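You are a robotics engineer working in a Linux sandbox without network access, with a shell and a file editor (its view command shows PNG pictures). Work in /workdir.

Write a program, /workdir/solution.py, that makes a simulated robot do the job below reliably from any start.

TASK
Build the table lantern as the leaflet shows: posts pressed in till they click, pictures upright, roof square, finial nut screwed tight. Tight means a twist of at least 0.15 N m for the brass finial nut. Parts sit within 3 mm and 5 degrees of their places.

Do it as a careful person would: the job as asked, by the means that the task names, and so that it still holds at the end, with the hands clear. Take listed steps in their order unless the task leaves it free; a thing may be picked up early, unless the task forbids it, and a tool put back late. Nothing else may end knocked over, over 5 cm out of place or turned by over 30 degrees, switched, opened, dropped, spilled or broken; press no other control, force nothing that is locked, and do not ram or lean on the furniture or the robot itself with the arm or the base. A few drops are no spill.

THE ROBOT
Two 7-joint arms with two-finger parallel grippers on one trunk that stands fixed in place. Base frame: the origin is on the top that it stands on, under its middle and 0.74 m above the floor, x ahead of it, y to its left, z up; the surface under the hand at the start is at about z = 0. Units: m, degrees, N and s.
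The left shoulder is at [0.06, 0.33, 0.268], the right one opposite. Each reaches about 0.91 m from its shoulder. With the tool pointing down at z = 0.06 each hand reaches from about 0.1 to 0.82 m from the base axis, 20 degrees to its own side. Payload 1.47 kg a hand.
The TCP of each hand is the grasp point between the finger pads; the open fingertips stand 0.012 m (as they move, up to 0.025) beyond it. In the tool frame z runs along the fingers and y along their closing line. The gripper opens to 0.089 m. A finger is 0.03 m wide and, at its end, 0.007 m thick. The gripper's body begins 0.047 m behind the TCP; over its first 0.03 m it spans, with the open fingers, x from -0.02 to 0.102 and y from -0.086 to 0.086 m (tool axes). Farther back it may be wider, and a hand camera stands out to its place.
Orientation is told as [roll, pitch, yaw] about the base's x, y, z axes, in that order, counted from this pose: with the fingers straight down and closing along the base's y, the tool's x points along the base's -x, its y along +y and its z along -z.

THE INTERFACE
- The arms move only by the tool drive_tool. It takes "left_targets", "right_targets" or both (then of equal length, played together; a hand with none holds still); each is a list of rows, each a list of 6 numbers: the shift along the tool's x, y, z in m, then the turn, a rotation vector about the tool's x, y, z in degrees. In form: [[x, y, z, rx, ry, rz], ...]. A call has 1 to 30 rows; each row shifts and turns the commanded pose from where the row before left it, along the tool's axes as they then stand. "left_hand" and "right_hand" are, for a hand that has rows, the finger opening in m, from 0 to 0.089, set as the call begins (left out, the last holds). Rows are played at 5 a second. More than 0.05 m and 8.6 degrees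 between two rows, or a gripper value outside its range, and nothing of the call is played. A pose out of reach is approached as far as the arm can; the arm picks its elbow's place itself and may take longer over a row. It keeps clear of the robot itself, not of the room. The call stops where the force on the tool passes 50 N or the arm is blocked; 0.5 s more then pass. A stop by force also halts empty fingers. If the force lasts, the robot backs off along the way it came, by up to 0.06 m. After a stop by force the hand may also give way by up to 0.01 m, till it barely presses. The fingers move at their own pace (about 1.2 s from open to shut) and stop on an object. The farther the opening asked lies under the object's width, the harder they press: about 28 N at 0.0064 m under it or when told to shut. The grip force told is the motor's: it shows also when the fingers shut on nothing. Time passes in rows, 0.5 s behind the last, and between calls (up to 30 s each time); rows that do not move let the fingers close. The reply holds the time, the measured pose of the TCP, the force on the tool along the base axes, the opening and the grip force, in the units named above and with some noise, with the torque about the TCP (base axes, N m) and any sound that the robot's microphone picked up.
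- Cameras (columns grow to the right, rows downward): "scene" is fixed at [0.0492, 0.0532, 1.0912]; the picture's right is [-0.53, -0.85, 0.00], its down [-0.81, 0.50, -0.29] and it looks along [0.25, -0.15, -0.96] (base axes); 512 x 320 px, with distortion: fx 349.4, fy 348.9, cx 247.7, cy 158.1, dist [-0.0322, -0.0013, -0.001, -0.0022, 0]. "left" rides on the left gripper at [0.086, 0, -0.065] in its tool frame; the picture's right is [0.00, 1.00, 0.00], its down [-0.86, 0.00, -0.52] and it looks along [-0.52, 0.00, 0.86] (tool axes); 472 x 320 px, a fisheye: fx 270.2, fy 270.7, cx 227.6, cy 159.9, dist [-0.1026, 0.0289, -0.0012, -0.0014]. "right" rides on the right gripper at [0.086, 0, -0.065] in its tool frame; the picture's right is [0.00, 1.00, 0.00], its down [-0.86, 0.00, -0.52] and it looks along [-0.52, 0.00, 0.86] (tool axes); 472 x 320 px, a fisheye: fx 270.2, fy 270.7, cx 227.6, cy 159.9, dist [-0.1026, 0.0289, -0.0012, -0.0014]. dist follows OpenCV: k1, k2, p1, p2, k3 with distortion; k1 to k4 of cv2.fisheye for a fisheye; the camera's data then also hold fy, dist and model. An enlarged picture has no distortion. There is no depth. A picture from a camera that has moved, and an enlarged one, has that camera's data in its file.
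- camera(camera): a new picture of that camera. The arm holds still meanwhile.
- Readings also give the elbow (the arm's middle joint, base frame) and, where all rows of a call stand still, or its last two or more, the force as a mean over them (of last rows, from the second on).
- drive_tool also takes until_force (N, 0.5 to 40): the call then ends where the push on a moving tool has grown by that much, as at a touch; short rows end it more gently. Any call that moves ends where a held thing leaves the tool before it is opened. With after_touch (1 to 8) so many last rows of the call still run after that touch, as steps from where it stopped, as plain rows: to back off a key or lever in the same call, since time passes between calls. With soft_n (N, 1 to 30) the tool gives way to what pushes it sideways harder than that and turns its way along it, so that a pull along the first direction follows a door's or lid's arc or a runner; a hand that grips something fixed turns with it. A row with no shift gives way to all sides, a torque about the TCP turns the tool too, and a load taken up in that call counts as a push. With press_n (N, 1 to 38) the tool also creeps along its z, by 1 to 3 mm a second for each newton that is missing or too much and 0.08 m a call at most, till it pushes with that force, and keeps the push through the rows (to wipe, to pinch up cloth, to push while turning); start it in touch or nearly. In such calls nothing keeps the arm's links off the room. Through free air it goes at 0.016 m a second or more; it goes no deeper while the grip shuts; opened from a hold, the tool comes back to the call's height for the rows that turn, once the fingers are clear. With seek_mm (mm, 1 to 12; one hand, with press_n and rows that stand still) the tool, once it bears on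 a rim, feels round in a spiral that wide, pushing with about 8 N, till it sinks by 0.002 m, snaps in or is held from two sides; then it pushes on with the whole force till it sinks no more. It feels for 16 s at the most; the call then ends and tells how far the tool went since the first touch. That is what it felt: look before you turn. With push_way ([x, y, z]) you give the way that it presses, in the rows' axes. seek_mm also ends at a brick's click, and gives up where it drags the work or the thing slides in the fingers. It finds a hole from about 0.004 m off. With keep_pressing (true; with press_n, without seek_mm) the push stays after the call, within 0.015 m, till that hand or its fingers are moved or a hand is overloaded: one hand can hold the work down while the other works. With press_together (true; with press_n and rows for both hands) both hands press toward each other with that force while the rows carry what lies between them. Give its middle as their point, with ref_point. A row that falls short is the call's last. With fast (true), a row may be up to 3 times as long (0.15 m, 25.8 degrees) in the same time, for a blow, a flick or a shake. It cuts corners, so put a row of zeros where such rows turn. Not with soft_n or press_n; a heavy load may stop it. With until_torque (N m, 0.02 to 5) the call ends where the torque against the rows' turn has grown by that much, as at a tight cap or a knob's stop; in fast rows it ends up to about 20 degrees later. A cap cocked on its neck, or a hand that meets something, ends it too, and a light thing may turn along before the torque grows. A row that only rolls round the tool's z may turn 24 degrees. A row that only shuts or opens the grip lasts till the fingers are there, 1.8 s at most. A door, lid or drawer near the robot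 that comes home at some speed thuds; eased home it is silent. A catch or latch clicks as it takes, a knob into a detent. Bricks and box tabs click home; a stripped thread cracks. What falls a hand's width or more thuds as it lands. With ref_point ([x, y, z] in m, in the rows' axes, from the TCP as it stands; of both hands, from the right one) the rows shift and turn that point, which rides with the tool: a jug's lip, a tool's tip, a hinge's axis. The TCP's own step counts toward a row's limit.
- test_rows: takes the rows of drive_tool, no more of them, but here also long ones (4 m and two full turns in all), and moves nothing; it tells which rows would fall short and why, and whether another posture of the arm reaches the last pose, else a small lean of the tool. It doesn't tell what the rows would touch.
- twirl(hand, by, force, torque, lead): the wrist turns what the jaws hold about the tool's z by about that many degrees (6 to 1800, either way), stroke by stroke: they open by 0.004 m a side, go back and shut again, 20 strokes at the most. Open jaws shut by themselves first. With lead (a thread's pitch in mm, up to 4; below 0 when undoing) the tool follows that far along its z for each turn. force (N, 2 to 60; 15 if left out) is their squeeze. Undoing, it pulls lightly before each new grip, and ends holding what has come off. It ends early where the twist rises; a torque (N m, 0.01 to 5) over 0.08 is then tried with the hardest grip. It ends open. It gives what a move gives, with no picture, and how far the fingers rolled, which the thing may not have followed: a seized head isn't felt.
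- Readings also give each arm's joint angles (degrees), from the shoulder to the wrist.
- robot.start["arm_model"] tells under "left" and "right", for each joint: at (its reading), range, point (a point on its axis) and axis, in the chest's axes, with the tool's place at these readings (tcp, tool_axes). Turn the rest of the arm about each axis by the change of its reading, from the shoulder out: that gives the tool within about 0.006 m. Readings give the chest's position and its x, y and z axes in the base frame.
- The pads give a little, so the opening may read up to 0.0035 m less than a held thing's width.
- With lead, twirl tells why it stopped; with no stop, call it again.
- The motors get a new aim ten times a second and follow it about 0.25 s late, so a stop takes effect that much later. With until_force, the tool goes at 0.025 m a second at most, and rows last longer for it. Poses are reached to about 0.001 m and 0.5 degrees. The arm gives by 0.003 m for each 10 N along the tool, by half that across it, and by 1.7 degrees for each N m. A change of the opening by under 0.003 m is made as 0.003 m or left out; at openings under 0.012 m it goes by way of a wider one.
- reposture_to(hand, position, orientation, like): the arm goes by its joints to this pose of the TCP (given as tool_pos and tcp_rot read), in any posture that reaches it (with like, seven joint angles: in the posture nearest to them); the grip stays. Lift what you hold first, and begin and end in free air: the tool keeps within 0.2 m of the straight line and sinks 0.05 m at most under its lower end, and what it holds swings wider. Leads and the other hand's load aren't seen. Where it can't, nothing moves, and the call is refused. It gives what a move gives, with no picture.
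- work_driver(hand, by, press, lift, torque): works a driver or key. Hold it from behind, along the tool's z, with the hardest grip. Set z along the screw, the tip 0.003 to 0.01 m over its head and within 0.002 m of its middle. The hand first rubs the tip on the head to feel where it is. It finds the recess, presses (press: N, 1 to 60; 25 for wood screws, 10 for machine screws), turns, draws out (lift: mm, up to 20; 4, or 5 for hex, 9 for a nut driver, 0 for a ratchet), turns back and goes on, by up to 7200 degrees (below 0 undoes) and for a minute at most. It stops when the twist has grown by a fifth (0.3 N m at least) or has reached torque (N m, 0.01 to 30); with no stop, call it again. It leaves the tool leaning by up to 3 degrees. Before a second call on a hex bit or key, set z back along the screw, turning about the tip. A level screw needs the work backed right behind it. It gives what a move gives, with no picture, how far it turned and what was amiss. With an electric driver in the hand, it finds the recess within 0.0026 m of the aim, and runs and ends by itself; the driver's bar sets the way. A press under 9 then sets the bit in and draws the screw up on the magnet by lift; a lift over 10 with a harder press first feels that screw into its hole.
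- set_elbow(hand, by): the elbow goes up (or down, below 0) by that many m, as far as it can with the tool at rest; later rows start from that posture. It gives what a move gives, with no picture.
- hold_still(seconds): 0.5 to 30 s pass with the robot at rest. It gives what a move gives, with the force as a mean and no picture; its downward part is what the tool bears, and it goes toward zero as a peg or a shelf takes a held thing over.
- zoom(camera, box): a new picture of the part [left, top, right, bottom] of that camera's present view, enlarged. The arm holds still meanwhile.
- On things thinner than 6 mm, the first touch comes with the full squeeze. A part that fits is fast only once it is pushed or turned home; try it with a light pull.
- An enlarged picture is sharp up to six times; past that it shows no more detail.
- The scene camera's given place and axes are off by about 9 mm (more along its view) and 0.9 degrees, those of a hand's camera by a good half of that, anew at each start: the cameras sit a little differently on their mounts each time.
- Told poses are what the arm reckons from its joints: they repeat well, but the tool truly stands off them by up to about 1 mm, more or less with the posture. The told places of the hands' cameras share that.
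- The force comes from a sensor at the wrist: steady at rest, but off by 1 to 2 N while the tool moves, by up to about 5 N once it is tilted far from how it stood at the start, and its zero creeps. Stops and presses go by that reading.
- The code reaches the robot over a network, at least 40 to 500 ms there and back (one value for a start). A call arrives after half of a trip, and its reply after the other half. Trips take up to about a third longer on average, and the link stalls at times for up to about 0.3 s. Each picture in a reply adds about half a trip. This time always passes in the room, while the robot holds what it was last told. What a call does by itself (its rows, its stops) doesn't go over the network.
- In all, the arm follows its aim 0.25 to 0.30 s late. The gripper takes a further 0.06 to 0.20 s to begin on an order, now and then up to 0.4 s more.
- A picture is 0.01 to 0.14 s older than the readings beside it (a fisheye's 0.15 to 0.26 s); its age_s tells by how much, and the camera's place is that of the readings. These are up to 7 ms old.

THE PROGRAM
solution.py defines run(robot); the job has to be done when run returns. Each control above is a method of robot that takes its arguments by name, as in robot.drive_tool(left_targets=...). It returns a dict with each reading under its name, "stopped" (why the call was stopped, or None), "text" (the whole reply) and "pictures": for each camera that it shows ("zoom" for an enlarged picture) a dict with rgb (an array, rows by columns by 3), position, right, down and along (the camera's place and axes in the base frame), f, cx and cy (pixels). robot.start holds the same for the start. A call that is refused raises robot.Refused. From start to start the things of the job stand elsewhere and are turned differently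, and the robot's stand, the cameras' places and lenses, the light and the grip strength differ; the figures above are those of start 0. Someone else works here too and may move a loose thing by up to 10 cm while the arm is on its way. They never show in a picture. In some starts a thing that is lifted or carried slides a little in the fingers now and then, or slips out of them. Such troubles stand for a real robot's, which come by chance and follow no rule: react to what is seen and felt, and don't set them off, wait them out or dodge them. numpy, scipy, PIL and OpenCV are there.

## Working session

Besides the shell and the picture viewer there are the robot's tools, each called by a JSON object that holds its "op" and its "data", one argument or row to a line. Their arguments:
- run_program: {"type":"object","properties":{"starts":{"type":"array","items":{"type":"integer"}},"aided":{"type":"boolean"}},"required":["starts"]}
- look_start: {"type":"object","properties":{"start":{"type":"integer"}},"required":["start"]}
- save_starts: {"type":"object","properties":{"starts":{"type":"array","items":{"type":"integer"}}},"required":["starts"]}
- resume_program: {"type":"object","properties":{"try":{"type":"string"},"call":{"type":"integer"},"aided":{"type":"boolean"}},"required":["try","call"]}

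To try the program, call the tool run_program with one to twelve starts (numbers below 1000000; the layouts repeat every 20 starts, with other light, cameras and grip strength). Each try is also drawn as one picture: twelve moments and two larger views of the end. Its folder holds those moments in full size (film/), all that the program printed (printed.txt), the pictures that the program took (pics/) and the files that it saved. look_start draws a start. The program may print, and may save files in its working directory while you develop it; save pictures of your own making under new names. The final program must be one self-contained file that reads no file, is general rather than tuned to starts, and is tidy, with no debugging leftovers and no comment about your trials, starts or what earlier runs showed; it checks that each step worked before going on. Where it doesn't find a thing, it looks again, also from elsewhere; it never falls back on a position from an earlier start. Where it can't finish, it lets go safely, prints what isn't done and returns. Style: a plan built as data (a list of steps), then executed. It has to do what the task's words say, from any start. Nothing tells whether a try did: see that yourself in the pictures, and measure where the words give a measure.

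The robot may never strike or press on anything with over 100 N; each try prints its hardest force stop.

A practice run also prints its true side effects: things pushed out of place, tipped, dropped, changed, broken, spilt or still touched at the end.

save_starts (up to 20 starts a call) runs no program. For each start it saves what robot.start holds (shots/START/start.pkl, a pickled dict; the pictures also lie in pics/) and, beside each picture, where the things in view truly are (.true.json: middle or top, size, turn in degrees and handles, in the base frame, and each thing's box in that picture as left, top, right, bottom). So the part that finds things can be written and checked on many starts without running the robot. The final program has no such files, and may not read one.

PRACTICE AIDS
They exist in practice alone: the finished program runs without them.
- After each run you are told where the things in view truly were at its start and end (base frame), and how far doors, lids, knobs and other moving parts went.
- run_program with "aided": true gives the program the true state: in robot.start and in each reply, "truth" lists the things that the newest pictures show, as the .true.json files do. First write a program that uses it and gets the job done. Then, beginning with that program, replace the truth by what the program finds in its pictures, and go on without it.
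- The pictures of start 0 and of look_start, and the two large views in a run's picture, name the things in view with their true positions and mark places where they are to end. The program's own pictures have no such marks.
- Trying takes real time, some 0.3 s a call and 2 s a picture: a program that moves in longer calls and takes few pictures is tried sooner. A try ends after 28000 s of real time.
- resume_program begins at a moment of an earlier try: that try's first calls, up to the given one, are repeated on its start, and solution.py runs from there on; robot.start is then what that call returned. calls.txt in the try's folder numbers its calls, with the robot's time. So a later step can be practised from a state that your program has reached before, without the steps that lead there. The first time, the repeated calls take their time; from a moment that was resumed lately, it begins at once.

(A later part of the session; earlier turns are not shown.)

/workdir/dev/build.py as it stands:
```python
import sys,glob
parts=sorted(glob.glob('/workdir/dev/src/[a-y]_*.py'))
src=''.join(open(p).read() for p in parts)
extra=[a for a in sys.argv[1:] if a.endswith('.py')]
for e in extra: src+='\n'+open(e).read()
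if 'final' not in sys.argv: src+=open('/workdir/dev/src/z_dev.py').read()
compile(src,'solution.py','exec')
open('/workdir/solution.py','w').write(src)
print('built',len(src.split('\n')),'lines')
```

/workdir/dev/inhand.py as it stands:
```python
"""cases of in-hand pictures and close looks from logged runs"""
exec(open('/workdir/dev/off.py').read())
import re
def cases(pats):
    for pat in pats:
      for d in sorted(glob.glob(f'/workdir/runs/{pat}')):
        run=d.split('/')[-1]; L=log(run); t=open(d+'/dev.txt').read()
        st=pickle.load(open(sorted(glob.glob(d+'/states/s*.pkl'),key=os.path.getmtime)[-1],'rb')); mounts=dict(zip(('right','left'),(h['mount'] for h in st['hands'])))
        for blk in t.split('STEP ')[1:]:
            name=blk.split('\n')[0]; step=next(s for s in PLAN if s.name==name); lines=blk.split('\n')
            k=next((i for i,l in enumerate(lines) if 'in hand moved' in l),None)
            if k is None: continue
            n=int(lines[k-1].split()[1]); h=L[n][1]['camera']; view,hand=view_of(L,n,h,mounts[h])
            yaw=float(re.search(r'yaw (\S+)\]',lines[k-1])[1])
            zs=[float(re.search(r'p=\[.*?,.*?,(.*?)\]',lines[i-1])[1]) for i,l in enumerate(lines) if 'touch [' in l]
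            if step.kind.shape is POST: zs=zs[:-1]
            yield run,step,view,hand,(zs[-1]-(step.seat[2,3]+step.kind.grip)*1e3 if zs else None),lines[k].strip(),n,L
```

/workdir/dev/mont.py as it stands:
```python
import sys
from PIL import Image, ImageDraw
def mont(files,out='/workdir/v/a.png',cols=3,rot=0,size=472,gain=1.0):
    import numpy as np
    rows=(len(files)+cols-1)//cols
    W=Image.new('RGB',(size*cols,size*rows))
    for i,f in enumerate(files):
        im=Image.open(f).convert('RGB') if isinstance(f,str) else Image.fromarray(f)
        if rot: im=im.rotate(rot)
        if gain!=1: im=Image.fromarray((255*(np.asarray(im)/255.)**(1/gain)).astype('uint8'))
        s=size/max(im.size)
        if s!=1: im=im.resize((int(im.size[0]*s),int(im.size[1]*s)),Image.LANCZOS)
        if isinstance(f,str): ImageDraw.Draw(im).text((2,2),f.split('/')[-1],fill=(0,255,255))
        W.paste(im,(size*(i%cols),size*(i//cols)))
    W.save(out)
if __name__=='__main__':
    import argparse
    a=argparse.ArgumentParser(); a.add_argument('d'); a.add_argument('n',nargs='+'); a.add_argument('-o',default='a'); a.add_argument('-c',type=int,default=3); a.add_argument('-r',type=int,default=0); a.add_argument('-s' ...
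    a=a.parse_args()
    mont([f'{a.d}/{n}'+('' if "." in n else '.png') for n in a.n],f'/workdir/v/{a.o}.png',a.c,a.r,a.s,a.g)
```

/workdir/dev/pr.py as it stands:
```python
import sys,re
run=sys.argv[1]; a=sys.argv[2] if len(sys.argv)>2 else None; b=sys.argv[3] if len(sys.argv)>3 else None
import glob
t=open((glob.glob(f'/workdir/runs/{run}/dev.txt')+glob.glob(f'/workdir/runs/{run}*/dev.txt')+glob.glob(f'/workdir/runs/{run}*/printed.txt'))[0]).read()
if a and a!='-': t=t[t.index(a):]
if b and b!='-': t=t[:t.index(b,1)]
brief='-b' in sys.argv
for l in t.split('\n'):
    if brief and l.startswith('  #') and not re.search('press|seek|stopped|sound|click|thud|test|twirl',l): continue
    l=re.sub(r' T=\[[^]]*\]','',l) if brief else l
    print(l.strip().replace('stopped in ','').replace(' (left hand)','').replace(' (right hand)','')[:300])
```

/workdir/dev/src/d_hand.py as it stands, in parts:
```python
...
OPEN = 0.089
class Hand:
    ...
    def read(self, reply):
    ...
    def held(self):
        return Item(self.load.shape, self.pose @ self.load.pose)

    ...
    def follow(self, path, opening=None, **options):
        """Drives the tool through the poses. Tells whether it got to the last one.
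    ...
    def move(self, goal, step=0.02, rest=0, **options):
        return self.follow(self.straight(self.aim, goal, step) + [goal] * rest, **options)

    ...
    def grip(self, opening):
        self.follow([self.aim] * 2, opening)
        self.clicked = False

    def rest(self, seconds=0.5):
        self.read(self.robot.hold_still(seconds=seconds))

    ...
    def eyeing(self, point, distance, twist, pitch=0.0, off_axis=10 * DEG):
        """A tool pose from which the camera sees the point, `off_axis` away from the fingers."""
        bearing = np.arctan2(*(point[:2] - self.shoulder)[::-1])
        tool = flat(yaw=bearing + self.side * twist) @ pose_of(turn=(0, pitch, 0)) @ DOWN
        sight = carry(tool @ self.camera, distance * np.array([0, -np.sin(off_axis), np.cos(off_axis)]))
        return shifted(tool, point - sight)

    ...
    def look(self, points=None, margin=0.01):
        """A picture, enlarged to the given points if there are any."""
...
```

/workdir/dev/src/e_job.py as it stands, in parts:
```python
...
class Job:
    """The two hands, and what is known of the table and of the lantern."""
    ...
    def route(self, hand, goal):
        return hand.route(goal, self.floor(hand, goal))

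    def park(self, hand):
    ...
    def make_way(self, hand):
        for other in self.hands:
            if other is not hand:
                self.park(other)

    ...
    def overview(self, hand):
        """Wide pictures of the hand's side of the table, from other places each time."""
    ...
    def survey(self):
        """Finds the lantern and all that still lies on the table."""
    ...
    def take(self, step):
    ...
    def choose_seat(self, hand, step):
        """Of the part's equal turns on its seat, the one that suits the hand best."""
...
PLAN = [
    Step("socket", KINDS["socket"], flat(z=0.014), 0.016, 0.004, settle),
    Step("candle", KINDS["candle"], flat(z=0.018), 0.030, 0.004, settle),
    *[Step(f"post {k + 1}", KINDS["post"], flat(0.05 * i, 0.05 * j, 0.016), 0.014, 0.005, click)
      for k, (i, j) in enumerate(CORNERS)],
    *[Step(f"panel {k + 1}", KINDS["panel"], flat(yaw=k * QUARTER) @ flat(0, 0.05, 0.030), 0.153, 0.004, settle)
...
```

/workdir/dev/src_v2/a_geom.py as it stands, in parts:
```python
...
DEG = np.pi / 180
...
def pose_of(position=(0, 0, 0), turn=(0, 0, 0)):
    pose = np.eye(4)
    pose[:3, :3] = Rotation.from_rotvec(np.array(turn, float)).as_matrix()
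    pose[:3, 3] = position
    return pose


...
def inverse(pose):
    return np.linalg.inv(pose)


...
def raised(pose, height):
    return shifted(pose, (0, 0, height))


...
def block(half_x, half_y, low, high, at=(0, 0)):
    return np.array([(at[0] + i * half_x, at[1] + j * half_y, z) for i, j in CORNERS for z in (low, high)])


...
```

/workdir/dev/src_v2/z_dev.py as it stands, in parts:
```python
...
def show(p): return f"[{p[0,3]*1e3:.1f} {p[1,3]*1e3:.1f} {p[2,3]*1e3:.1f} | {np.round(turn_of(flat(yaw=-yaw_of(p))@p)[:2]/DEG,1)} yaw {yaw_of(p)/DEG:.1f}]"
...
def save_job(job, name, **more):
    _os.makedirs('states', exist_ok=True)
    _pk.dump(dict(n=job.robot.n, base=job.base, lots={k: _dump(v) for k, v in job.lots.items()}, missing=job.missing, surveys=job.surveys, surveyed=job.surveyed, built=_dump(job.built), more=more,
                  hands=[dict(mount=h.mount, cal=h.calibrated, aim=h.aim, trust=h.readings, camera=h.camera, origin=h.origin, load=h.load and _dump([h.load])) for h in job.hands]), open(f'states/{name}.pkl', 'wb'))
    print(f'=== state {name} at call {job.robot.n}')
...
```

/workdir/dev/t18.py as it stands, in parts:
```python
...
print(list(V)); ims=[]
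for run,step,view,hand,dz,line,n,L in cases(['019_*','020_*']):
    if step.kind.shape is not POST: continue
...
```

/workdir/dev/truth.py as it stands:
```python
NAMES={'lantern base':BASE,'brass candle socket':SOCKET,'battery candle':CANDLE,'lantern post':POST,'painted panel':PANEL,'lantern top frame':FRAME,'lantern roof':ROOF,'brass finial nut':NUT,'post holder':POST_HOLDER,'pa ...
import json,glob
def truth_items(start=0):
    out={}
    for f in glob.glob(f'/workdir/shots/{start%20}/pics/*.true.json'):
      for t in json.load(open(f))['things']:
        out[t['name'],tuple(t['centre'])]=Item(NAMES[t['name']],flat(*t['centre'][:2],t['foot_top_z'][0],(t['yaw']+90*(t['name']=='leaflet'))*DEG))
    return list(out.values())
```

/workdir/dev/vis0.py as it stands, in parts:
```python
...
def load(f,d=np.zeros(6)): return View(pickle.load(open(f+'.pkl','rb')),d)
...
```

```bash
cd /workdir; sed -i 's/dz,line,n,L/dz,_l,n,L/' dev/t18.py; OMP_NUM_THREADS=1 python3 dev/t18.py
```

```text
['old', 'nofing', 'x.4', 'nop']
9_1   r   1 |  -0.3 -1.3   0.3  0.2  98 | -0.5 -1.4   0.1  0.2  86 | -0.5 -1.4   0.1  0.2  86 | -0.3 -1.4  -0.1 -0.0  88
9_1   r   2 |   1.1 -1.4   0.3  0.0  82 |  1.1 -1.4   0.6  0.3  79 |  0.9 -1.4   0.1 -0.1  79 |  0.2 -1.2  -0.3  0.0  75
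9_1   r   0 |   1.9 -0.9   0.2  0.1  70 |  1.8 -1.5   0.1  0.1  75 |  1.5 -1.6  -0.8 -0.4  74 |  0.6 -1.6  -0.7 -0.0  71
9_1   r   1 |  -0.5 -1.3   1.5  1.2  87 | -0.6 -1.4   0.8  0.7  85 | -0.8 -1.4   0.4  0.6  86 | -0.2 -1.4  -0.1  0.0  82
9_14  l  -1 |   0.6 -0.7   0.9  0.8  96 |  0.5 -1.0   0.8  0.7  82 |  0.3 -1.0  -0.4 -0.2  83 |  0.5 -1.0  -0.1 -0.0  82
9_14  l  -0 |   0.8 -0.9   0.6  0.4  90 | -1.1 -1.0   0.7  1.0  86 |  0.6 -1.1   0.0 -0.2  89 |  0.7 -1.0   0.3 -0.0  86
9_14  l  -0 |   0.5 -0.5   0.6  0.4  80 |  0.3 -1.1   0.2  0.4  84 |  0.1 -1.1  -0.6 -0.1  86 |  0.4 -1.1  -0.3  0.0  88
9_14  l  -1 |   1.4 -0.8   1.4 -0.0  90 |  1.2 -1.0   1.0 -0.0  82 |  1.1 -1.0   0.6 -0.2  87 |  0.1 -1.0   0.5 -0.0  83
9_17  r   0 |   0.4 -1.3   0.2  0.8  80 |  0.2 -1.4  -0.3  0.5  76 |  0.0 -1.3  -1.0 -0.2  74 |  0.3 -1.4  -0.8 -0.0  73
9_17  r   0 |   0.2 -1.4   0.0 -0.1  54 |  0.4 -1.4   0.7  0.5  73 |  0.1 -1.4  -0.0 -0.1  68 |  0.2 -1.4   0.1  0.0  67
9_17  r  -1 |  -0.5 -1.4  -0.3  0.2  75 | -0.8 -1.4  -0.0  0.7  77 | -0.5 -1.4  -0.5  0.1  75 | -0.3 -1.4  -0.5  0.0  76
9_19  r  -0 |  -0.2 -1.1  -0.1 -0.2  72 | -0.1 -1.1   0.2  0.0  75 | -0.1 -1.1   0.3  0.0  75 | -0.2 -1.1   0.1  0.0  75
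9_19  r   1 |   0.6 -1.1  -0.7 -0.1  78 |  0.7 -1.1  -0.2  0.5  75 |  0.5 -1.1  -0.7 -0.0  75 |  0.5 -1.1  -0.7  0.0  74
9_19  l  -0 |  -0.3 -1.0  -0.0  0.3  82 | -0.2 -1.0   0.3  0.4  79 | -0.2 -1.0   0.6  0.3  79 | -0.1 -1.0  -0.3  0.0  78
9_19  l   0 |   1.2 -0.9   0.2  0.1  89 |  1.1 -1.0  -0.2 -0.2  83 |  1.0 -1.1  -0.3 -0.3  84 |  0.6 -1.1  -0.2 -0.0  83
9_5   r  -1 |   0.2 -0.8   0.2  0.0  82 |  0.3 -0.9   0.8  0.6  79 |  0.0 -0.9  -0.1 -0.1  80 |  0.3 -0.9   0.2 -0.0  79
9_5   r   0 |  -0.3 -0.7  -2.0 -0.1  86 |  0.2 -0.7  -0.3  0.5  82 |  0.1 -0.7  -0.7  0.2  84 |  0.1 -0.7  -0.9  0.0  82
9_5   r  -0 |  -0.1 -0.9  -0.3 -0.1  73 |  0.1 -0.9   0.6  0.8  81 | -0.1 -0.9  -0.3 -0.1  72 |  0.2 -0.9  -0.3  0.0  75
9_5   r   1 |  -0.9 -0.7  -0.6 -0.1  92 | -0.7 -0.7  -0.1  0.3  82 | -0.7 -0.7   0.1  0.5  80 | -0.5 -0.6  -0.4  0.0  83
9_8   r  -1 |  -0.3 -0.5   0.1  0.1  88 | -0.3 -0.5   0.3  0.3  89 | -0.3 -0.5   0.1  0.2  87 | -0.4 -0.5  -0.1 -0.0  89
9_8   r  -1 |   0.1 -0.8  -3.4 -1.7  72 |  0.3 -0.8  -2.9 -1.5  68 |  1.2 -0.4  -0.5 -0.3  75 |  0.7 -0.3  -0.4 -0.0  77
9_8   r   0 |   0.2 -0.5  -0.2  0.0  91 |  0.3 -0.4   0.2  0.3  90 |  0.1 -0.5  -0.3  0.1  89 |  0.3 -0.5  -0.3  0.0  90
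9_8   r   1 |   1.1 -0.2  -0.3  0.1  89 |  1.1 -0.2  -0.2  0.2  85 |  0.7 -0.4  -1.2 -0.4  83 |  0.7 -0.4  -0.7 -0.0  85
0_0   r  -1 |   0.2 -0.7   0.5 -0.0  82 |  0.1 -1.0   0.4 -0.1  89 |  0.1 -1.1   0.5 -0.0  85 | -0.1 -1.1   0.4 -0.0  86
0_0   r   1 |   1.3 -0.8  -0.5 -0.6  91 |  1.7 -1.0   1.0 -0.0  81 |  1.5 -0.9   0.3 -0.4  84 |  0.7 -0.9   0.5  0.0  82
0_0   l   0 |   0.4 -1.4   0.0 -0.2  78 |  0.4 -1.3   0.2  0.0  81 |  0.3 -1.3  -0.0 -0.1  79 |  0.5 -1.3   0.1 -0.0  82
0_0   l   2 |  -0.4 -1.4   0.6  0.1  76 | -0.5 -1.2   1.5  1.1  84 | -0.8 -1.2   0.9  0.7  82 |  0.6 -1.2   0.7  0.0  80
0_17  r  -0 |   0.1 -1.5   0.4  0.4  67 |  0.0 -1.5   0.3  0.5  73 | -0.1 -1.6   0.0  0.2  72 | -0.0 -1.6  -0.2  0.0  67
0_17  r  -0 |   0.2 -1.5   0.3  0.7  73 |  0.2 -1.5   0.2  0.6  82 | -0.1 -1.6  -0.4  0.2  78 | -0.0 -1.6  -0.6 -0.0  76
0_17  r  -0 |  -1.0 -1.4   1.0  0.5  75 | -1.0 -1.4   1.1  0.6  81 | -1.1 -1.4   0.9  0.3  77 | -0.5 -1.4   0.7 -0.0  79
0_17  r   1 |   0.1 -1.5  -0.5 -0.1  71 | -0.1 -1.6  -0.1  0.5  77 | -0.0 -1.6  -0.6 -0.1  74 |  0.4 -1.6  -0.4 -0.0  75
0_3   l  -0 |  -2.1 -0.7  -6.0  1.3  89 |  1.2 -1.0   1.3  0.6  90 |  1.1 -1.0   0.7 -0.2  82 |  1.0 -1.0   0.8  0.0  83
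0_3   l   0 |   3.8 -0.8   0.3 -1.0  93 |  3.9 -0.7   0.6 -0.5  85 |  3.6 -1.0  -0.5 -1.4  86 |  0.6 -0.8  -0.2 -0.0  69
0_3   l  13 |  -0.5 -0.9   0.7 -0.5  89 | -0.2 -0.9   1.6  0.1  86 | -0.3 -0.9   1.4 -0.0  86 | -0.1 -0.9   1.5  0.0  84
0_3   l  -0 |  -2.2 -0.8  -4.8  2.2  80 |  1.1 -0.9   1.5  0.4  94 |  0.9 -1.0   0.8 -0.1  88 |  0.8 -1.0   0.9 -0.0  88
0_4   r  -1 |   0.2 -1.6   0.4  0.2  57 |  0.2 -1.6   0.7  0.4  71 |  0.1 -1.6   0.2  0.0  65 |  0.3 -1.6   0.3 -0.0  67
0_4   r   0 |  -0.1 -1.5   1.0  0.2  75 | -0.4 -1.6   0.8  0.2  78 | -0.4 -1.6   0.6 -0.0  77 | -0.4 -1.6   0.6 -0.0  77
0_4   r   0 |  -1.1 -1.6   0.3  0.5  72 | -3.8 -1.6   0.3  1.6  75 | -1.0 -1.6   0.5  0.6  81 | -0.5 -1.6   0.1  0.0  79
0_4   l   1 |   0.0 -0.8  -1.5  0.7  89 |  1.2 -0.7   1.1  0.0  88 |  1.0 -0.7   0.8 -0.2  86 |  0.7 -0.7   0.9 -0.0  89
0_6   l  -0 |  -0.2 -0.5  -0.3  0.1  98 | -0.1 -0.5   0.1  0.3  89 | -0.2 -0.5   0.0  0.3  89 | -0.0 -0.5  -0.3 -0.0  88
0_6   l   0 |   0.6 -0.6   0.3 -0.3  89 |  0.6 -0.6   1.0  0.4  82 |  0.5 -0.6   0.4 -0.0  87 |  0.5 -0.6   0.4 -0.0  87
0_6   l  -0 |  -1.2 -0.9  -1.6 -0.1  88 | -0.3 -0.5   1.0  0.9  83 | -0.6 -0.6  -0.0  0.2  91 | -0.4 -0.6  -0.2  0.0  89
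0_6   l  -0 |  -1.0 -0.7  -1.8 -0.1  92 |  0.2 -0.5   1.3  0.5  85 | -0.0 -0.5   0.7  0.1  83 |  0.4 -0.5   0.7  0.0  82
0_8   r  -0 |  -0.1 -0.2   0.3  0.1  92 | -0.1 -0.2   0.3  0.2  89 | -0.1 -0.2   0.3  0.2  89 | -0.1 -0.2   0.1  0.0  90
0_8   r  -0 |   0.3  0.0  -0.5  0.4  88 |  0.5  0.0   0.1  0.7  85 |  0.2 -0.0  -0.8  0.1  85 |  0.3 -0.0  -1.1  0.0  78
0_8   r   0 |  -0.6 -0.3  -0.5  0.5  91 | -0.6 -0.3  -0.6  0.5  88 | -0.8 -0.3  -0.9  0.3  87 |  0.0 -0.3  -0.8  0.0  87
0_8   r  -0 |   1.8 -0.0  -0.6 -0.4  83 |  1.8 -0.0  -0.5 -0.3  81 |  1.7 -0.1  -0.8 -0.5  82 |  0.4 -0.1  -0.8 -0.0  74
```

```bash
cd /workdir
python3 dev/mont.py runs/020_start17/fits 212.jpg 204.jpg -c 2 -s 600; ls runs/020_start0/pics | tail -12 | tr '\n' ' '
```

```text
416_right.json 416_right.png 418_right.json 418_right.png 422_left.json 422_left.png 425_left.json 425_left.png 427_left.json 427_left.png 429_left.json 429_left.png 
```

View /workdir/v/a.png

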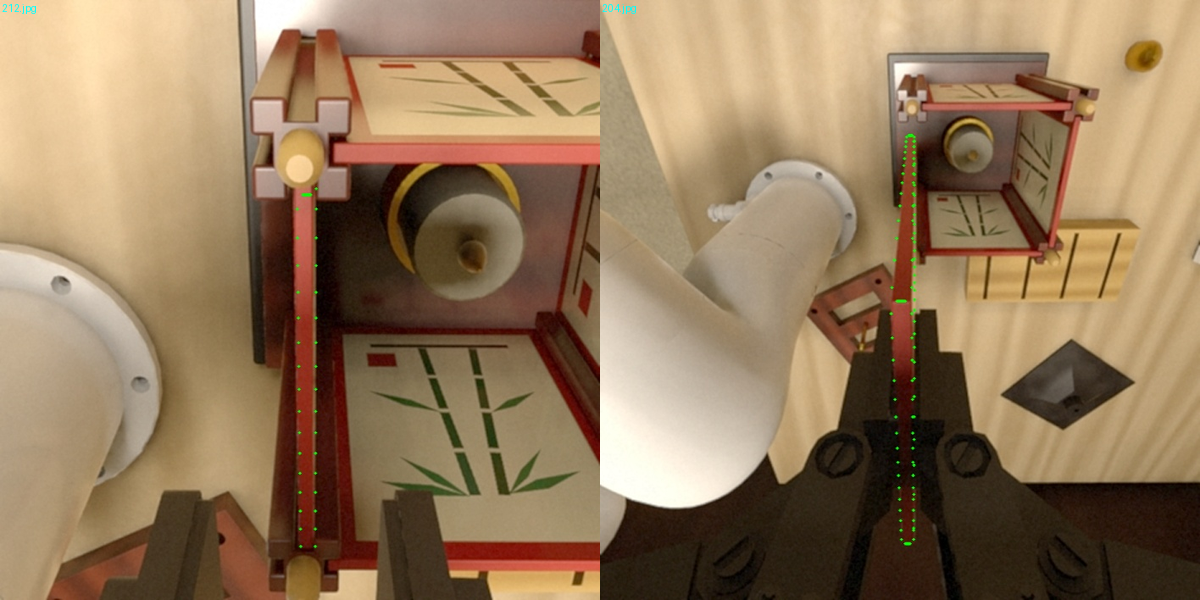

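```bash
cd /workdir; cat > dev/m8.py <<'EOF'
def run(robot):
    import random
    job = Job(robot)
    for hand in job.hands[::-1]: job.park(hand)
    job.survey(); save_job(job, 'surveyed')
    rnd = random.Random(int(job.base[0, 3] * 1e4)); tilt = rnd.random() < 0.5; drops = []
    for k in (12, 0, 1, 2, 6, 10, 11):
        step = PLAN[k]; print('STEP', step.name)
        try:
            job.tried = []
            hand = job.take(step); seat = job.choose_seat(hand, step)
            goal = raised(job.base @ seat @ inverse(hand.load.pose), step.entry + 0.035)
            path = job.route(hand, goal); n = rnd.randint(len(path) // 4, max(len(path) // 4, 2 * len(path) // 3))
            hand.follow(path[:n])
            if tilt and k in (12, 0, 1): hand.move(hand.aim @ pose_of(turn=(0, 25 * DEG, 0)))
            at = hand.held().pose; hand.grip(step.kind.gap); hand.load = None; hand.rest(1.0)
            hand.move(raised(hand.aim, max(0, 0.3 - hand.aim[2, 3])))
            drops.append((step.kind.name, at)); print('DROP', step.name, show(at))
        except Trouble as t: print('skip', step.name, t)
    job.surveys = 1
    wide = {hand.name: [] for hand in job.hands}; seen = {}
    for hand in job.hands:
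        n0 = robot.n; wide[hand.name] = job.overview(hand)
    wide = {h: [v.tag for v in vs] for h, vs in wide.items()}
    import pickle
    log = open('log.pkl', 'rb'); L = []
    while True:
        try: L.append(pickle.load(log))
        except EOFError: break
    things = {}
    for c, k, r in L[-30:]:
        if c == 'camera':
            for t in r['truth']: things[t['name'], tuple(np.round(t['centre'], 2))] = t
    names = dict(nut='brass finial nut', socket='brass candle socket', candle='battery candle', post='lantern post', panel='painted panel', frame='lantern top frame', roof='lantern roof')
    close = {}
    for name, at in drops:
        c = [t for t in things.values() if t['name'] == names[name]]
        if name in ('post', 'panel'): c = [t for t in c if t['tilt'] > 4]
        if not c: print('gone', name); continue
        t = c[0]; p = np.array(t['centre'])
        print(f"{name}: from z {at[2,3]:.2f} went {np.hypot(*(p[:2]-at[:2,3]))*100:.0f} cm, z {p[2]} tilt {t['tilt']}")
        hand = min(job.hands, key=lambda h: abs(np.hypot(*(p[:2] - h.shoulder)) - 0.38)); tags = []
        r = dict(nut=.04, socket=.05, candle=.06).get(name, .11)
        for twist in (50, 140, 230):
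            job.make_way(hand); goal = hand.eyeing(p, 0.38, twist * DEG)
            hand.follow(job.route(hand, goal) + [goal] * 2, OPEN)
            tags.append(hand.look(p + block(r, r, -0.01, 0.01), 0.0).tag)
        close[name] = (hand.name, tags, t)
    save_job(job, 'end', wide=wide, close=close, drops=drops)
EOF
python3 dev/build.py dev/m8.py
```

```text
built 1344 lines
```

{"op": "run_program", "data": {
  "starts": [0,1,4,6,14,19],
  "aided": true
}}

```text
start 0: the program ran to its end; ended at 390 s after 185 calls; force stops 0; side effects: lamp roof was dropped, not set down; lamp frame was dropped, not set down; lamp finial was dropped, not set down; picture: runs/021_start0/film.png
truly, at the start (base frame, m): lantern base middle [0.31, -0.115, 0.015], turned -53.0 degrees; painted panel middle [0.257, -0.303, 0.076], turned -92.0 degrees; painted panel middle [0.301, -0.304, 0.076], turned -92.0 degrees; painted panel middle [0.349, -0.306, 0.076], turned -92.0 degrees; painted panel middle [0.397, -0.307, 0.076], turned -92.0 degrees; brass candle socket middle [0.498, -0.036, 0.017], turned 4.0 degrees; battery candle middle [0.488, 0.114, 0.04], turned -23.0 degrees; lantern top frame middle [0.193, -0.49, 0.036], turned -171.0 degrees; lantern roof middle [0.457, -0.538, 0.022], turned -109.0 degrees; lantern post middle [0.37, 0.244, 0.092], turned -79.0 degrees; lantern post middle [0.379, 0.195, 0.092], turned -79.0 degrees; lantern post middle [0.389, 0.146, 0.092], turned -79.0 degrees; lantern post middle [0.399, 0.097, 0.092], turned -79.0 degrees; brass finial nut middle [0.212, 0.21, 0.015], turned -138.0 degrees; panel holder middle [0.327, -0.305, 0.015], turned -92.0 degrees; leaflet middle [0.654, -0.1, 0.133], turned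 -90.0 degrees
truly, at the end (base frame, m): lantern base middle [0.31, -0.115, 0.015], turned -53.0 degrees; painted panel middle [0.257, -0.303, 0.076], turned -92.0 degrees; painted panel middle [0.299, -0.304, 0.075], turned -92.0 degrees; painted panel middle [0.323, -0.282, 0.093], turned -91.0 degrees; painted panel middle [0.396, -0.307, 0.076], turned -92.0 degrees; brass candle socket middle [0.498, -0.036, 0.017], turned 4.0 degrees; battery candle middle [0.419, -0.002, 0.04], turned -63.0 degrees; lantern top frame middle [0.192, -0.489, 0.036], turned -171.0 degrees; lantern roof middle [0.457, -0.537, 0.022], turned -110.0 degrees; lantern post middle [0.37, 0.244, 0.092], turned -79.0 degrees; lantern post middle [0.379, 0.195, 0.092], turned -79.0 degrees; lantern post middle [0.389, 0.146, 0.092], turned -79.0 degrees; lantern post middle [0.358, -0.091, 0.114], turned -130.0 degrees; brass finial nut middle [0.194, 0.199, 0.013], turned -52.0 degrees; panel holder middle [0.326, -0.305, 0.015], turned -92.0 degrees
DROP finial nut [209.2 208.8 182.1 | [-0.3  0.7] yaw 0.0]
skip socket the right hand did not get where it was sent
DROP candle [445.8 -16.4 219.3 | [ -6.3 -24.4] yaw -30.2]
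DROP post 1 [357.7 -90.4 212.2 | [ 0.3 -0.3] yaw 58.7]
DROP panel 1 [352.3 -284.9 213.7 | [ 1.3 -0.2] yaw -98.9]
DROP top frame [192.4 -488.9 213.1 | [ 0.1 -0. ] yaw 9.0]
DROP roof [456.5 -536.0 160.5 | [-0.  -0.2] yaw 71.1]
nut: from z 0.18 went 2 cm, z 0.013 tilt 90
candle: from z 0.22 went 3 cm, z 0.04 tilt 0
gone post
panel: from z 0.21 went 3 cm, z 0.093 tilt 26
frame: from z 0.21 went 0 cm, z 0.036 tilt 0
roof: from z 0.16 went 0 cm, z 0.022 tilt 0
cpu 39

start 1: the program ran to its end; ended at 348 s after 186 calls; force stops 0; side effects: lamp frame was dropped, not set down; lamp cup was dropped, not set down; lamp finial was dropped, not set down; lamp roof was dropped, not set down; picture: runs/021_start1/film.png
truly, at the start (base frame, m): lantern base middle [0.414, -0.15, 0.015], turned 124.0 degrees; painted panel middle [0.238, -0.329, 0.076], turned -90.0 degrees; painted panel middle [0.282, -0.329, 0.076], turned -90.0 degrees; painted panel middle [0.33, -0.329, 0.076], turned -90.0 degrees; painted panel middle [0.378, -0.329, 0.076], turned -90.0 degrees; brass candle socket middle [0.243, -0.222, 0.017], turned -66.0 degrees; battery candle middle [0.503, 0.024, 0.04], turned -121.0 degrees; lantern top frame middle [0.338, -0.557, 0.036], turned -175.0 degrees; lantern roof middle [0.545, -0.512, 0.022], turned 51.0 degrees; lantern post middle [0.4, 0.19, 0.092], turned -102.0 degrees; lantern post middle [0.39, 0.141, 0.092], turned -102.0 degrees; lantern post middle [0.38, 0.092, 0.092], turned -102.0 degrees; lantern post middle [0.37, 0.043, 0.092], turned -102.0 degrees; brass finial nut middle [0.142, -0.082, 0.015], turned -127.0 degrees; panel holder middle [0.308, -0.329, 0.015], turned -90.0 degrees; post holder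 middle [0.385, 0.116, 0.011], turned -102.0 degrees
truly, at the end (base frame, m): lantern base middle [0.414, -0.15, 0.015], turned 124.0 degrees; painted panel middle [0.238, -0.329, 0.076], turned -90.0 degrees; painted panel middle [0.28, -0.329, 0.075], turned -90.0 degrees; painted panel middle [0.307, -0.313, 0.092], turned -90.0 degrees; painted panel middle [0.378, -0.329, 0.076], turned -90.0 degrees; brass candle socket middle [0.222, -0.225, 0.017], turned -88.0 degrees; battery candle middle [0.428, 0.061, 0.023], turned -105.0 degrees; lantern top frame middle [0.388, -0.498, 0.036], turned -180.0 degrees; lantern roof middle [0.541, -0.511, 0.031], turned 49.0 degrees; lantern post middle [0.4, 0.19, 0.092], turned -102.0 degrees; lantern post middle [0.39, 0.141, 0.092], turned -102.0 degrees; lantern post middle [0.38, 0.092, 0.092], turned -102.0 degrees; lantern post middle [0.41, -0.159, 0.098], turned -144.0 degrees; brass finial nut middle [0.117, -0.084, 0.015], turned -131.0 degrees; red tape gun middle [0.284, 0.834, 0.029], turned 10.0 degrees
DROP finial nut [129.5 -83.7 216.0 | [ 0.2 24.8] yaw 0.1]
DROP socket [276.7 -189.7 217.4 | [25.1 -0.1] yaw -5.2]
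DROP candle [508.2 48.5 165.9 | [24.2 -6.5] yaw 0.0]
DROP post 1 [408.8 -159.0 213.0 | [-0.2 -0. ] yaw 45.3]
DROP panel 1 [346.8 -317.3 213.4 | [1.3 0. ] yaw -96.9]
DROP top frame [399.4 -471.1 214.0 | [-0.2 -0.2] yaw 12.6]
DROP roof [544.2 -509.7 240.8 | [0.1 0.1] yaw 141.6]
nut: from z 0.22 went 1 cm, z 0.015 tilt 0
socket: from z 0.22 went 7 cm, z 0.017 tilt 0
candle: from z 0.17 went 8 cm, z 0.023 tilt 83
gone post
panel: from z 0.21 went 4 cm, z 0.092 tilt 28
frame: from z 0.21 went 3 cm, z 0.036 tilt 0
roof: from z 0.24 went 0 cm, z 0.031 tilt 5
cpu 40

start 4: the program ran to its end; ended at 357 s after 169 calls; force stops 0; side effects: lamp cup was dropped, not set down; lamp roof was dropped, not set down; lamp finial was dropped, not set down; lamp frame was dropped, not set down; picture: runs/021_start4/film.png
truly, at the start (base frame, m): lantern base middle [0.221, -0.143, 0.015], turned 86.0 degrees; painted panel middle [0.279, -0.298, 0.076], turned -89.0 degrees; painted panel middle [0.323, -0.297, 0.076], turned -89.0 degrees; painted panel middle [0.371, -0.296, 0.076], turned -89.0 degrees; painted panel middle [0.419, -0.295, 0.076], turned -89.0 degrees; brass candle socket middle [0.407, 0.002, 0.017], turned 75.0 degrees; battery candle middle [0.176, 0.155, 0.04], turned 156.0 degrees; lantern top frame middle [0.329, -0.454, 0.036], turned -64.0 degrees; lantern roof middle [0.586, -0.539, 0.022], turned 150.0 degrees; lantern post middle [0.338, 0.224, 0.092], turned -71.0 degrees; lantern post middle [0.354, 0.177, 0.092], turned -71.0 degrees; lantern post middle [0.371, 0.13, 0.092], turned -71.0 degrees; lantern post middle [0.387, 0.082, 0.092], turned -71.0 degrees; brass finial nut middle [0.478, -0.045, 0.015], turned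 -167.0 degrees; panel holder middle [0.349, -0.296, 0.015], turned -89.0 degrees; leaflet middle [0.651, -0.205, 0.133], turned -90.0 degrees
truly, at the end (base frame, m): lantern base middle [0.221, -0.143, 0.015], turned 86.0 degrees; painted panel middle [0.28, -0.298, 0.075], turned -89.0 degrees; painted panel middle [0.323, -0.297, 0.076], turned -89.0 degrees; painted panel middle [0.371, -0.296, 0.076], turned -89.0 degrees; painted panel middle [0.419, -0.295, 0.076], turned -89.0 degrees; brass candle socket middle [0.403, -0.008, 0.017], turned 76.0 degrees; battery candle middle [0.2, 0.189, 0.019], turned 175.0 degrees; lantern top frame middle [0.339, -0.428, 0.052], turned -49.0 degrees; lantern roof middle [0.509, -0.402, 0.048], turned -180.0 degrees; lantern post middle [0.338, 0.224, 0.092], turned -71.0 degrees; lantern post middle [0.354, 0.177, 0.092], turned -71.0 degrees; lantern post middle [0.371, 0.13, 0.092], turned -71.0 degrees; lantern post middle [0.256, -0.104, 0.039], turned -85.0 degrees; brass finial nut middle [0.501, -0.012, 0.015], turned -170.0 degrees; leaflet middle [0.653, -0.204, 0.133], turned -89.0 degrees; panel holder middle [0.349, -0.296, 0.015], turned -89.0 degrees
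DROP finial nut [478.5 -43.9 135.3 | [ 0.2 -0.1] yaw -0.1]
DROP socket [373.5 -20.2 212.6 | [ 0.1 -0.2] yaw 1.8]
DROP candle [193.9 120.9 212.9 | [ 0.1 -0.2] yaw -2.0]
DROP post 1 [288.9 -37.4 213.2 | [-0.  -0.3] yaw -40.9]
DROP panel 1 [274.8 -297.5 182.9 | [ 2.  -0.3] yaw 91.6]
DROP top frame [337.6 -416.5 213.7 | [-0.  -0.1] yaw -48.7]
DROP roof [558.2 -395.2 289.8 | [0.  0.1] yaw -6.3]
nut: from z 0.14 went 4 cm, z 0.015 tilt 0
socket: from z 0.21 went 3 cm, z 0.017 tilt 0
candle: from z 0.21 went 7 cm, z 0.019 tilt 90
post: from z 0.21 went 7 cm, z 0.039 tilt 90
gone panel
frame: from z 0.21 went 1 cm, z 0.052 tilt 10
roof: from z 0.29 went 5 cm, z 0.048 tilt 21
cpu 35

start 6: the program ran to its end; ended at 355 s after 160 calls; force stops 0; side effects: lamp frame was dropped, not set down; lamp roof was dropped, not set down; lamp cup was dropped, not set down; lamp finial was dropped, not set down; picture: runs/021_start6/film.png
truly, at the start (base frame, m): lantern base middle [0.271, -0.053, 0.015], turned 136.0 degrees; painted panel middle [0.188, -0.253, 0.076], turned -82.0 degrees; painted panel middle [0.232, -0.247, 0.076], turned -82.0 degrees; painted panel middle [0.279, -0.24, 0.076], turned -82.0 degrees; painted panel middle [0.327, -0.233, 0.076], turned -82.0 degrees; brass candle socket middle [0.513, 0.253, 0.017], turned -6.0 degrees; battery candle middle [0.296, 0.092, 0.04], turned 105.0 degrees; lantern top frame middle [0.326, -0.456, 0.036], turned 74.0 degrees; lantern roof middle [0.546, -0.442, 0.022], turned -108.0 degrees; lantern post middle [0.43, 0.245, 0.092], turned -90.0 degrees; lantern post middle [0.43, 0.195, 0.092], turned -90.0 degrees; lantern post middle [0.43, 0.145, 0.092], turned -90.0 degrees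; lantern post middle [0.43, 0.095, 0.092], turned -90.0 degrees; brass finial nut middle [0.292, 0.209, 0.015], turned -143.0 degrees; post holder middle [0.43, 0.17, 0.011], turned -90.0 degrees; leaflet middle [0.623, -0.06, 0.133], turned -93.0 degrees
truly, at the end (base frame, m): lantern base middle [0.271, -0.053, 0.015], turned 136.0 degrees; painted panel middle [0.188, -0.253, 0.076], turned -82.0 degrees; painted panel middle [0.232, -0.247, 0.076], turned -82.0 degrees; painted panel middle [0.279, -0.24, 0.076], turned -82.0 degrees; painted panel middle [0.285, -0.124, 0.032], turned -130.0 degrees; brass candle socket middle [0.302, 0.052, 0.024], turned -83.0 degrees; battery candle middle [0.288, 0.11, 0.04], turned 107.0 degrees; lantern top frame middle [0.361, -0.346, 0.036], turned 101.0 degrees; lantern roof middle [0.437, -0.21, 0.031], turned -91.0 degrees; lantern post middle [0.43, 0.245, 0.092], turned -90.0 degrees; lantern post middle [0.43, 0.195, 0.092], turned -90.0 degrees; lantern post middle [0.43, 0.145, 0.092], turned -90.0 degrees; lantern post middle [0.429, 0.095, 0.092], turned -89.0 degrees; brass finial nut middle [0.376, 0.212, 0.015], turned -163.0 degrees; leaflet middle [0.626, -0.06, 0.133], turned -92.0 degrees; panel holder middle [0.257, -0.243, 0.015], turned -82.0 degrees
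DROP finial nut [299.0 142.9 231.7 | [-17.7  17.7] yaw -7.3]
DROP socket [390.1 6.5 216.2 | [  0.1 -25. ] yaw -59.4]
skip candle the candle is not where it was
DROP post 1 [430.3 96.8 154.5 | [-0.1  0.3] yaw -89.9]
DROP panel 1 [336.8 -175.1 215.1 | [-1.2  0.1] yaw 108.6]
DROP top frame [372.6 -325.5 214.0 | [-0.  -0.1] yaw 94.4]
DROP roof [468.4 -199.7 270.2 | [ 0.3 -0. ] yaw 11.4]
nut: from z 0.23 went 10 cm, z 0.015 tilt 0
socket: from z 0.22 went 10 cm, z 0.024 tilt 22
gone post
panel: from z 0.22 went 7 cm, z 0.032 tilt 90
frame: from z 0.21 went 2 cm, z 0.036 tilt 0
roof: from z 0.27 went 3 cm, z 0.031 tilt 7
cpu 38

start 14: the program ran to its end; ended at 409 s after 181 calls; force stops 0; side effects: lamp roof was dropped, not set down; lamp frame was dropped, not set down; lamp finial was dropped, not set down; lamp cup was dropped, not set down; picture: runs/021_start14/film.png
truly, at the start (base frame, m): lantern base middle [0.452, -0.005, 0.015], turned 178.0 degrees; painted panel middle [0.284, -0.16, 0.076], turned -109.0 degrees; painted panel middle [0.325, -0.174, 0.076], turned -109.0 degrees; painted panel middle [0.371, -0.19, 0.076], turned -109.0 degrees; painted panel middle [0.416, -0.206, 0.076], turned -109.0 degrees; brass candle socket middle [0.28, -0.045, 0.017], turned 81.0 degrees; battery candle middle [0.479, 0.198, 0.04], turned 132.0 degrees; lantern top frame middle [0.21, -0.386, 0.036], turned -109.0 degrees; lantern roof middle [0.584, -0.395, 0.022], turned 124.0 degrees; lantern post middle [0.33, 0.284, 0.092], turned -93.0 degrees; lantern post middle [0.327, 0.234, 0.092], turned -93.0 degrees; lantern post middle [0.324, 0.185, 0.092], turned -93.0 degrees; lantern post middle [0.321, 0.135, 0.092], turned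 -93.0 degrees; brass finial nut middle [0.298, 0.372, 0.015], turned -176.0 degrees; panel holder middle [0.35, -0.183, 0.015], turned -109.0 degrees; leaflet middle [0.654, 0.0, 0.133], turned -90.0 degrees
truly, at the end (base frame, m): lantern base middle [0.452, -0.005, 0.015], turned 178.0 degrees; painted panel middle [0.281, -0.158, 0.076], turned -109.0 degrees; painted panel middle [0.324, -0.173, 0.075], turned -109.0 degrees; painted panel middle [0.374, -0.066, 0.029], turned -130.0 degrees; painted panel middle [0.426, -0.195, 0.084], turned -108.0 degrees; brass candle socket middle [0.289, -0.014, 0.017], turned 63.0 degrees; battery candle middle [0.534, 0.115, 0.018], turned -17.0 degrees; lantern top frame middle [0.345, -0.292, 0.054], turned -42.0 degrees; lantern roof middle [0.514, -0.191, 0.066], turned 146.0 degrees; lantern post middle [0.33, 0.284, 0.092], turned -93.0 degrees; lantern post middle [0.327, 0.234, 0.092], turned -93.0 degrees; lantern post middle [0.324, 0.185, 0.092], turned -93.0 degrees; lantern post middle [0.435, 0.037, 0.114], turned -85.0 degrees; brass finial nut middle [0.399, 0.091, 0.013], turned -155.0 degrees; leaflet middle [0.656, 0.0, 0.133], turned -89.0 degrees; panel holder middle [0.35, -0.182, 0.015], turned -109.0 degrees
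DROP finial nut [373.2 295.8 234.4 | [-24.1   6.4] yaw -13.3]
DROP socket [312.5 -15.4 217.2 | [25.  -0.2] yaw -3.3]
DROP candle [467.7 143.8 219.6 | [-21.9  12.3] yaw -3.1]
DROP post 1 [435.5 36.0 212.4 | [-0.   0.2] yaw -93.0]
DROP panel 1 [371.9 -190.7 213.0 | [-1.8 -0.2] yaw 70.9]
DROP top frame [371.7 -298.3 227.7 | [-0.2  0. ] yaw 118.0]
DROP roof [562.2 -202.9 284.3 | [0. 0.] yaw -30.8]
nut: from z 0.23 went 21 cm, z 0.013 tilt 90
socket: from z 0.22 went 2 cm, z 0.017 tilt 0
candle: from z 0.22 went 7 cm, z 0.018 tilt 90
gone post
panel: from z 0.21 went 12 cm, z 0.029 tilt 105
frame: from z 0.23 went 3 cm, z 0.054 tilt 13
roof: from z 0.28 went 5 cm, z 0.066 tilt 41
cpu 37

start 19: the program ran to its end; ended at 363 s after 171 calls; force stops 0; side effects: lamp finial was dropped, not set down; lamp cup was dropped, not set down; lamp frame was dropped, not set down; lamp roof was dropped, not set down; picture: runs/021_start19/film.png
truly, at the start (base frame, m): lantern base middle [0.361, -0.116, 0.015], turned -21.0 degrees; painted panel middle [0.2, -0.326, 0.076], turned -89.0 degrees; painted panel middle [0.244, -0.325, 0.076], turned -89.0 degrees; painted panel middle [0.292, -0.325, 0.076], turned -89.0 degrees; painted panel middle [0.34, -0.324, 0.076], turned -89.0 degrees; brass candle socket middle [0.152, -0.045, 0.017], turned 165.0 degrees; battery candle middle [0.298, 0.156, 0.04], turned -105.0 degrees; lantern top frame middle [0.214, -0.532, 0.036], turned 96.0 degrees; lantern roof middle [0.519, -0.391, 0.022], turned 95.0 degrees; lantern post middle [0.425, 0.226, 0.092], turned -92.0 degrees; lantern post middle [0.423, 0.176, 0.092], turned -92.0 degrees; lantern post middle [0.421, 0.126, 0.092], turned -92.0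 degrees; lantern post middle [0.419, 0.076, 0.092], turned -92.0 degrees; brass finial nut middle [0.328, 0.09, 0.015], turned 175.0 degrees; post holder middle [0.422, 0.151, 0.011], turned -92.0 degrees; leaflet middle [0.614, -0.04, 0.133], turned -85.0 degrees
truly, at the end (base frame, m): lantern base middle [0.361, -0.116, 0.015], turned -21.0 degrees; painted panel middle [0.197, -0.326, 0.076], turned -89.0 degrees; painted panel middle [0.243, -0.325, 0.076], turned -89.0 degrees; painted panel middle [0.304, -0.196, 0.024], turned 24.0 degrees; painted panel middle [0.337, -0.324, 0.075], turned -89.0 degrees; brass candle socket middle [0.143, -0.045, 0.017], turned 167.0 degrees; battery candle middle [0.333, 0.099, 0.019], turned -166.0 degrees; lantern top frame middle [0.453, -0.265, 0.036], turned 44.0 degrees; lantern roof middle [0.476, -0.349, 0.036], turned 120.0 degrees; lantern post middle [0.425, 0.226, 0.092], turned -92.0 degrees; lantern post middle [0.423, 0.176, 0.092], turned -92.0 degrees; lantern post middle [0.421, 0.126, 0.092], turned -92.0 degrees; lantern post middle [0.429, -0.023, 0.084], turned -114.0 degrees; brass finial nut middle [0.301, 0.063, 0.013], turned 87.0 degrees; panel holder middle [0.269, -0.325, 0.015], turned -89.0 degrees; leaflet middle [0.616, -0.038, 0.133], turned -84.0 degrees
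DROP finial nut [327.0 87.8 161.1 | [-0.1  0.1] yaw 0.0]
DROP socket [151.4 -45.0 133.7 | [0. 0.] yaw -0.2]
DROP candle [360.4 -16.8 213.4 | [0. 0.] yaw -13.1]
DROP post 1 [430.3 -23.8 212.9 | [0.2 0.1] yaw -103.4]
DROP panel 1 [340.1 -266.3 214.8 | [ 1.1 -0.2] yaw -68.7]
DROP top frame [346.4 -419.3 215.8 | [0.  0.1] yaw -58.3]
DROP roof [492.5 -288.6 232.0 | [0.  0.1] yaw 114.4]
nut: from z 0.16 went 4 cm, z 0.013 tilt 124
socket: from z 0.13 went 1 cm, z 0.017 tilt 0
candle: from z 0.21 went 12 cm, z 0.019 tilt 90
gone post
panel: from z 0.21 went 8 cm, z 0.024 tilt 79
frame: from z 0.22 went 19 cm, z 0.036 tilt 0
roof: from z 0.23 went 6 cm, z 0.036 tilt 9
cpu 37
```

```bash
cd /workdir; python3 dev/pr.py 021_start0 "STEP socket" "STEP candle" | cut -c1-330; cat > dev/fallen.py <<'EOF'
exec(open('/workdir/dev/off.py').read())
def dataset(pat='021_*'):
    for d in sorted(glob.glob('/workdir/runs/'+pat),key=lambda f:int(f.split('start')[1])):
        run=d.split('/')[-1]; L=log(run); st=pickle.load(open(d+'/states/end.pkl','rb')); mounts=dict(zip(('right','left'),(h['mount'] for h in st['hands'])))
        yield run,L,st,mounts
if __name__=='__main__' and len(sys.argv)>1 and sys.argv[1]=='show':
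    ims=[]
    for run,L,st,mounts in dataset():
        for name,(h,tags,t) in st['more']['close'].items():
            if name in sys.argv[2:] and t['tilt']>3:
                print(run,name,t['centre'],t['tilt'],t['yaw'],[L[n][2]['pictures']['zoom']['rgb'].shape for n in tags][0])
                ims+=[cv2.resize(L[n][2]['pictures']['zoom']['rgb'],(230,230),interpolation=cv2.INTER_AREA) for n in tags]
    while len(ims)%6: ims.append(ims[0]*0)
    cv2.imwrite('/workdir/v/a.png',np.vstack([np.hstack(ims[i:i+6]) for i in range(0,len(ims),6)])[...,::-1])
EOF
python3 dev/fallen.py show nut socket candle post
```

```text
STEP socket
#47 126s drive r30  p=[209.4,208.9,211.1] r=[-0.1,0.7,15.0] F=[0.2,-0.2,-0.2] T=[0.03,0.03,-0.01] o=49.9 g=0.0 J=[-57,-32,118,95,30,72,-140] right hand out of reach,approached as far as the arm can: row 1 (row 1: the arm would meet the other arm; short by 0.027 m and 0.0 degrees)
#48 127s drive r30  p=[209.4,208.9,211.1] r=[-0.1,0.7,15.0] F=[0.2,-0.3,-0.2] T=[0.04,0.03,-0.01] o=49.9 g=0.0 J=[-57,-32,118,95,30,72,-140] right hand out of reach,approached as far as the arm can: row 1 (row 1: the arm would meet the other arm; short by 0.027 m and 0.0 degrees)
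#49 test: right hand would fall short: row 1 (row 1: the arm would meet the other arm; short by 0.027 m and 0.0 degrees; another posture of the arm reaches the last pose)
#50 128s drive r30  p=[209.4,208.9,211.1] r=[-0.1,0.7,15.0] F=[0.2,-0.1,-0.3] T=[0.01,0.02,-0.01] o=49.9 g=0.0 J=[-57,-32,118,95,30,72,-140] right hand out of reach,approached as far as the arm can: row 1 (row 1: the arm would meet the other arm; short by 0.027 m and 0.0 degrees)
#51 130s drive r30  p=[209.4,208.9,211.1] r=[-0.1,0.7,15.0] F=[0.2,0.0,-0.3] T=[0.0,0.03,-0.02] o=49.9 g=0.0 J=[-57,-32,118,95,30,72,-140] right hand out of reach,approached as far as the arm can: row 1 (row 1: the arm would meet the other arm; short by 0.027 m and 0.0 degrees)
#52 test: right hand would fall short: row 1 (row 1: the arm would meet the other arm; short by 0.027 m and 0.0 degrees; another posture of the arm reaches the last pose)
#53 131s drive r30  p=[209.4,208.9,211.1] r=[-0.1,0.7,15.0] F=[0.1,-0.1,-0.2] T=[0.02,0.02,-0.02] o=49.9 g=0.1 J=[-57,-32,118,95,30,72,-140] right hand out of reach,approached as far as the arm can: row 1 (row 1: the arm would meet the other arm; short by 0.027 m and 0.0 degrees)
#54 132s drive r30  p=[209.4,208.9,211.1] r=[-0.1,0.7,15.0] F=[0.2,-0.1,-0.1] T=[0.02,0.03,-0.01] o=49.9 g=0.0 J=[-57,-32,118,95,30,72,-140] right hand out of reach,approached as far as the arm can: row 1 (row 1: the arm would meet the other arm; short by 0.027 m and 0.0 degrees)
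#55 test: right hand would fall short: row 1 (row 1: the arm would meet the other arm; short by 0.027 m and 0.0 degrees; another posture of the arm reaches the last pose)
#56 133s drive r30  p=[209.4,208.9,211.1] r=[-0.1,0.7,15.0] F=[0.2,-0.3,-0.1] T=[0.03,0.02,-0.01] o=49.9 g=0.1 J=[-57,-32,118,95,30,72,-140] right hand out of reach,approached as far as the arm can: row 1 (row 1: the arm would meet the other arm; short by 0.027 m and 0.0 degrees)
#57 134s drive r30  p=[209.4,208.9,211.1] r=[-0.1,0.7,15.0] F=[0.2,-0.1,-0.1] T=[0.01,0.03,-0.01] o=49.9 g=0.2 J=[-57,-32,118,95,30,72,-140] right hand out of reach,approached as far as the arm can: row 1 (row 1: the arm would meet the other arm; short by 0.027 m and 0.0 degrees)
#58 test: right hand would fall short: row 1 (row 1: the arm would meet the other arm; short by 0.027 m and 0.0 degrees; another posture of the arm reaches the last pose)
#59 136s drive r30  p=[209.4,208.9,211.1] r=[-0.1,0.7,15.0] F=[0.2,-0.2,-0.1] T=[0.02,0.03,-0.01] o=49.9 g=0.1 J=[-57,-32,118,95,30,72,-140] right hand out of reach,approached as far as the arm can: row 1 (row 1: the arm would meet the other arm; short by 0.027 m and 0.0 degrees)
#60 137s drive r30  p=[209.4,208.9,211.1] r=[-0.1,0.7,15.0] F=[0.1,-0.2,-0.2] T=[0.03,0.02,-0.01] o=49.9 g=0.1 J=[-57,-32,118,95,30,72,-140] right hand out of reach,approached as far as the arm can: row 1 (row 1: the arm would meet the other arm; short by 0.027 m and 0.0 degrees)
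chose right [497.8 -34.9 40.5 | [0. 0.] yaw -45.0] polar [ 0.53 78.98] room 18.0
#62 139s drive r18 right_hand=0.07 p=[209.4,208.9,211.0] r=[-0.1,0.7,15.0] F=[0.2,-0.1,-0.3] T=[0.02,0.02,-0.01] o=69.8 g=0.0 J=[-57,-32,118,95,30,72,-140] right hand out of reach,approached as far as the arm can: row 1 (row 1: the arm would meet the other arm; short by 0.027 m and 0.0 degrees)
skip socket the right hand did not get where it was sent

021_start0 nut [0.194, 0.199, 0.013] 90 -52.0 (472, 472, 3)
021_start1 candle [0.428, 0.061, 0.023] 83 -105.0 (472, 472, 3)
021_start4 candle [0.2, 0.189, 0.019] 90 175.0 (472, 472, 3)
021_start4 post [0.256, -0.104, 0.039] 90 -85.0 (472, 472, 3)
021_start6 socket [0.302, 0.052, 0.024] 22 -83.0 (472, 472, 3)
021_start14 nut [0.399, 0.091, 0.013] 90 -155.0 (472, 472, 3)
021_start14 candle [0.534, 0.115, 0.018] 90 -17.0 (472, 472, 3)
021_start19 nut [0.301, 0.063, 0.013] 124 87.0 (472, 472, 3)
021_start19 candle [0.333, 0.099, 0.019] 90 -166.0 (472, 472, 3)
```

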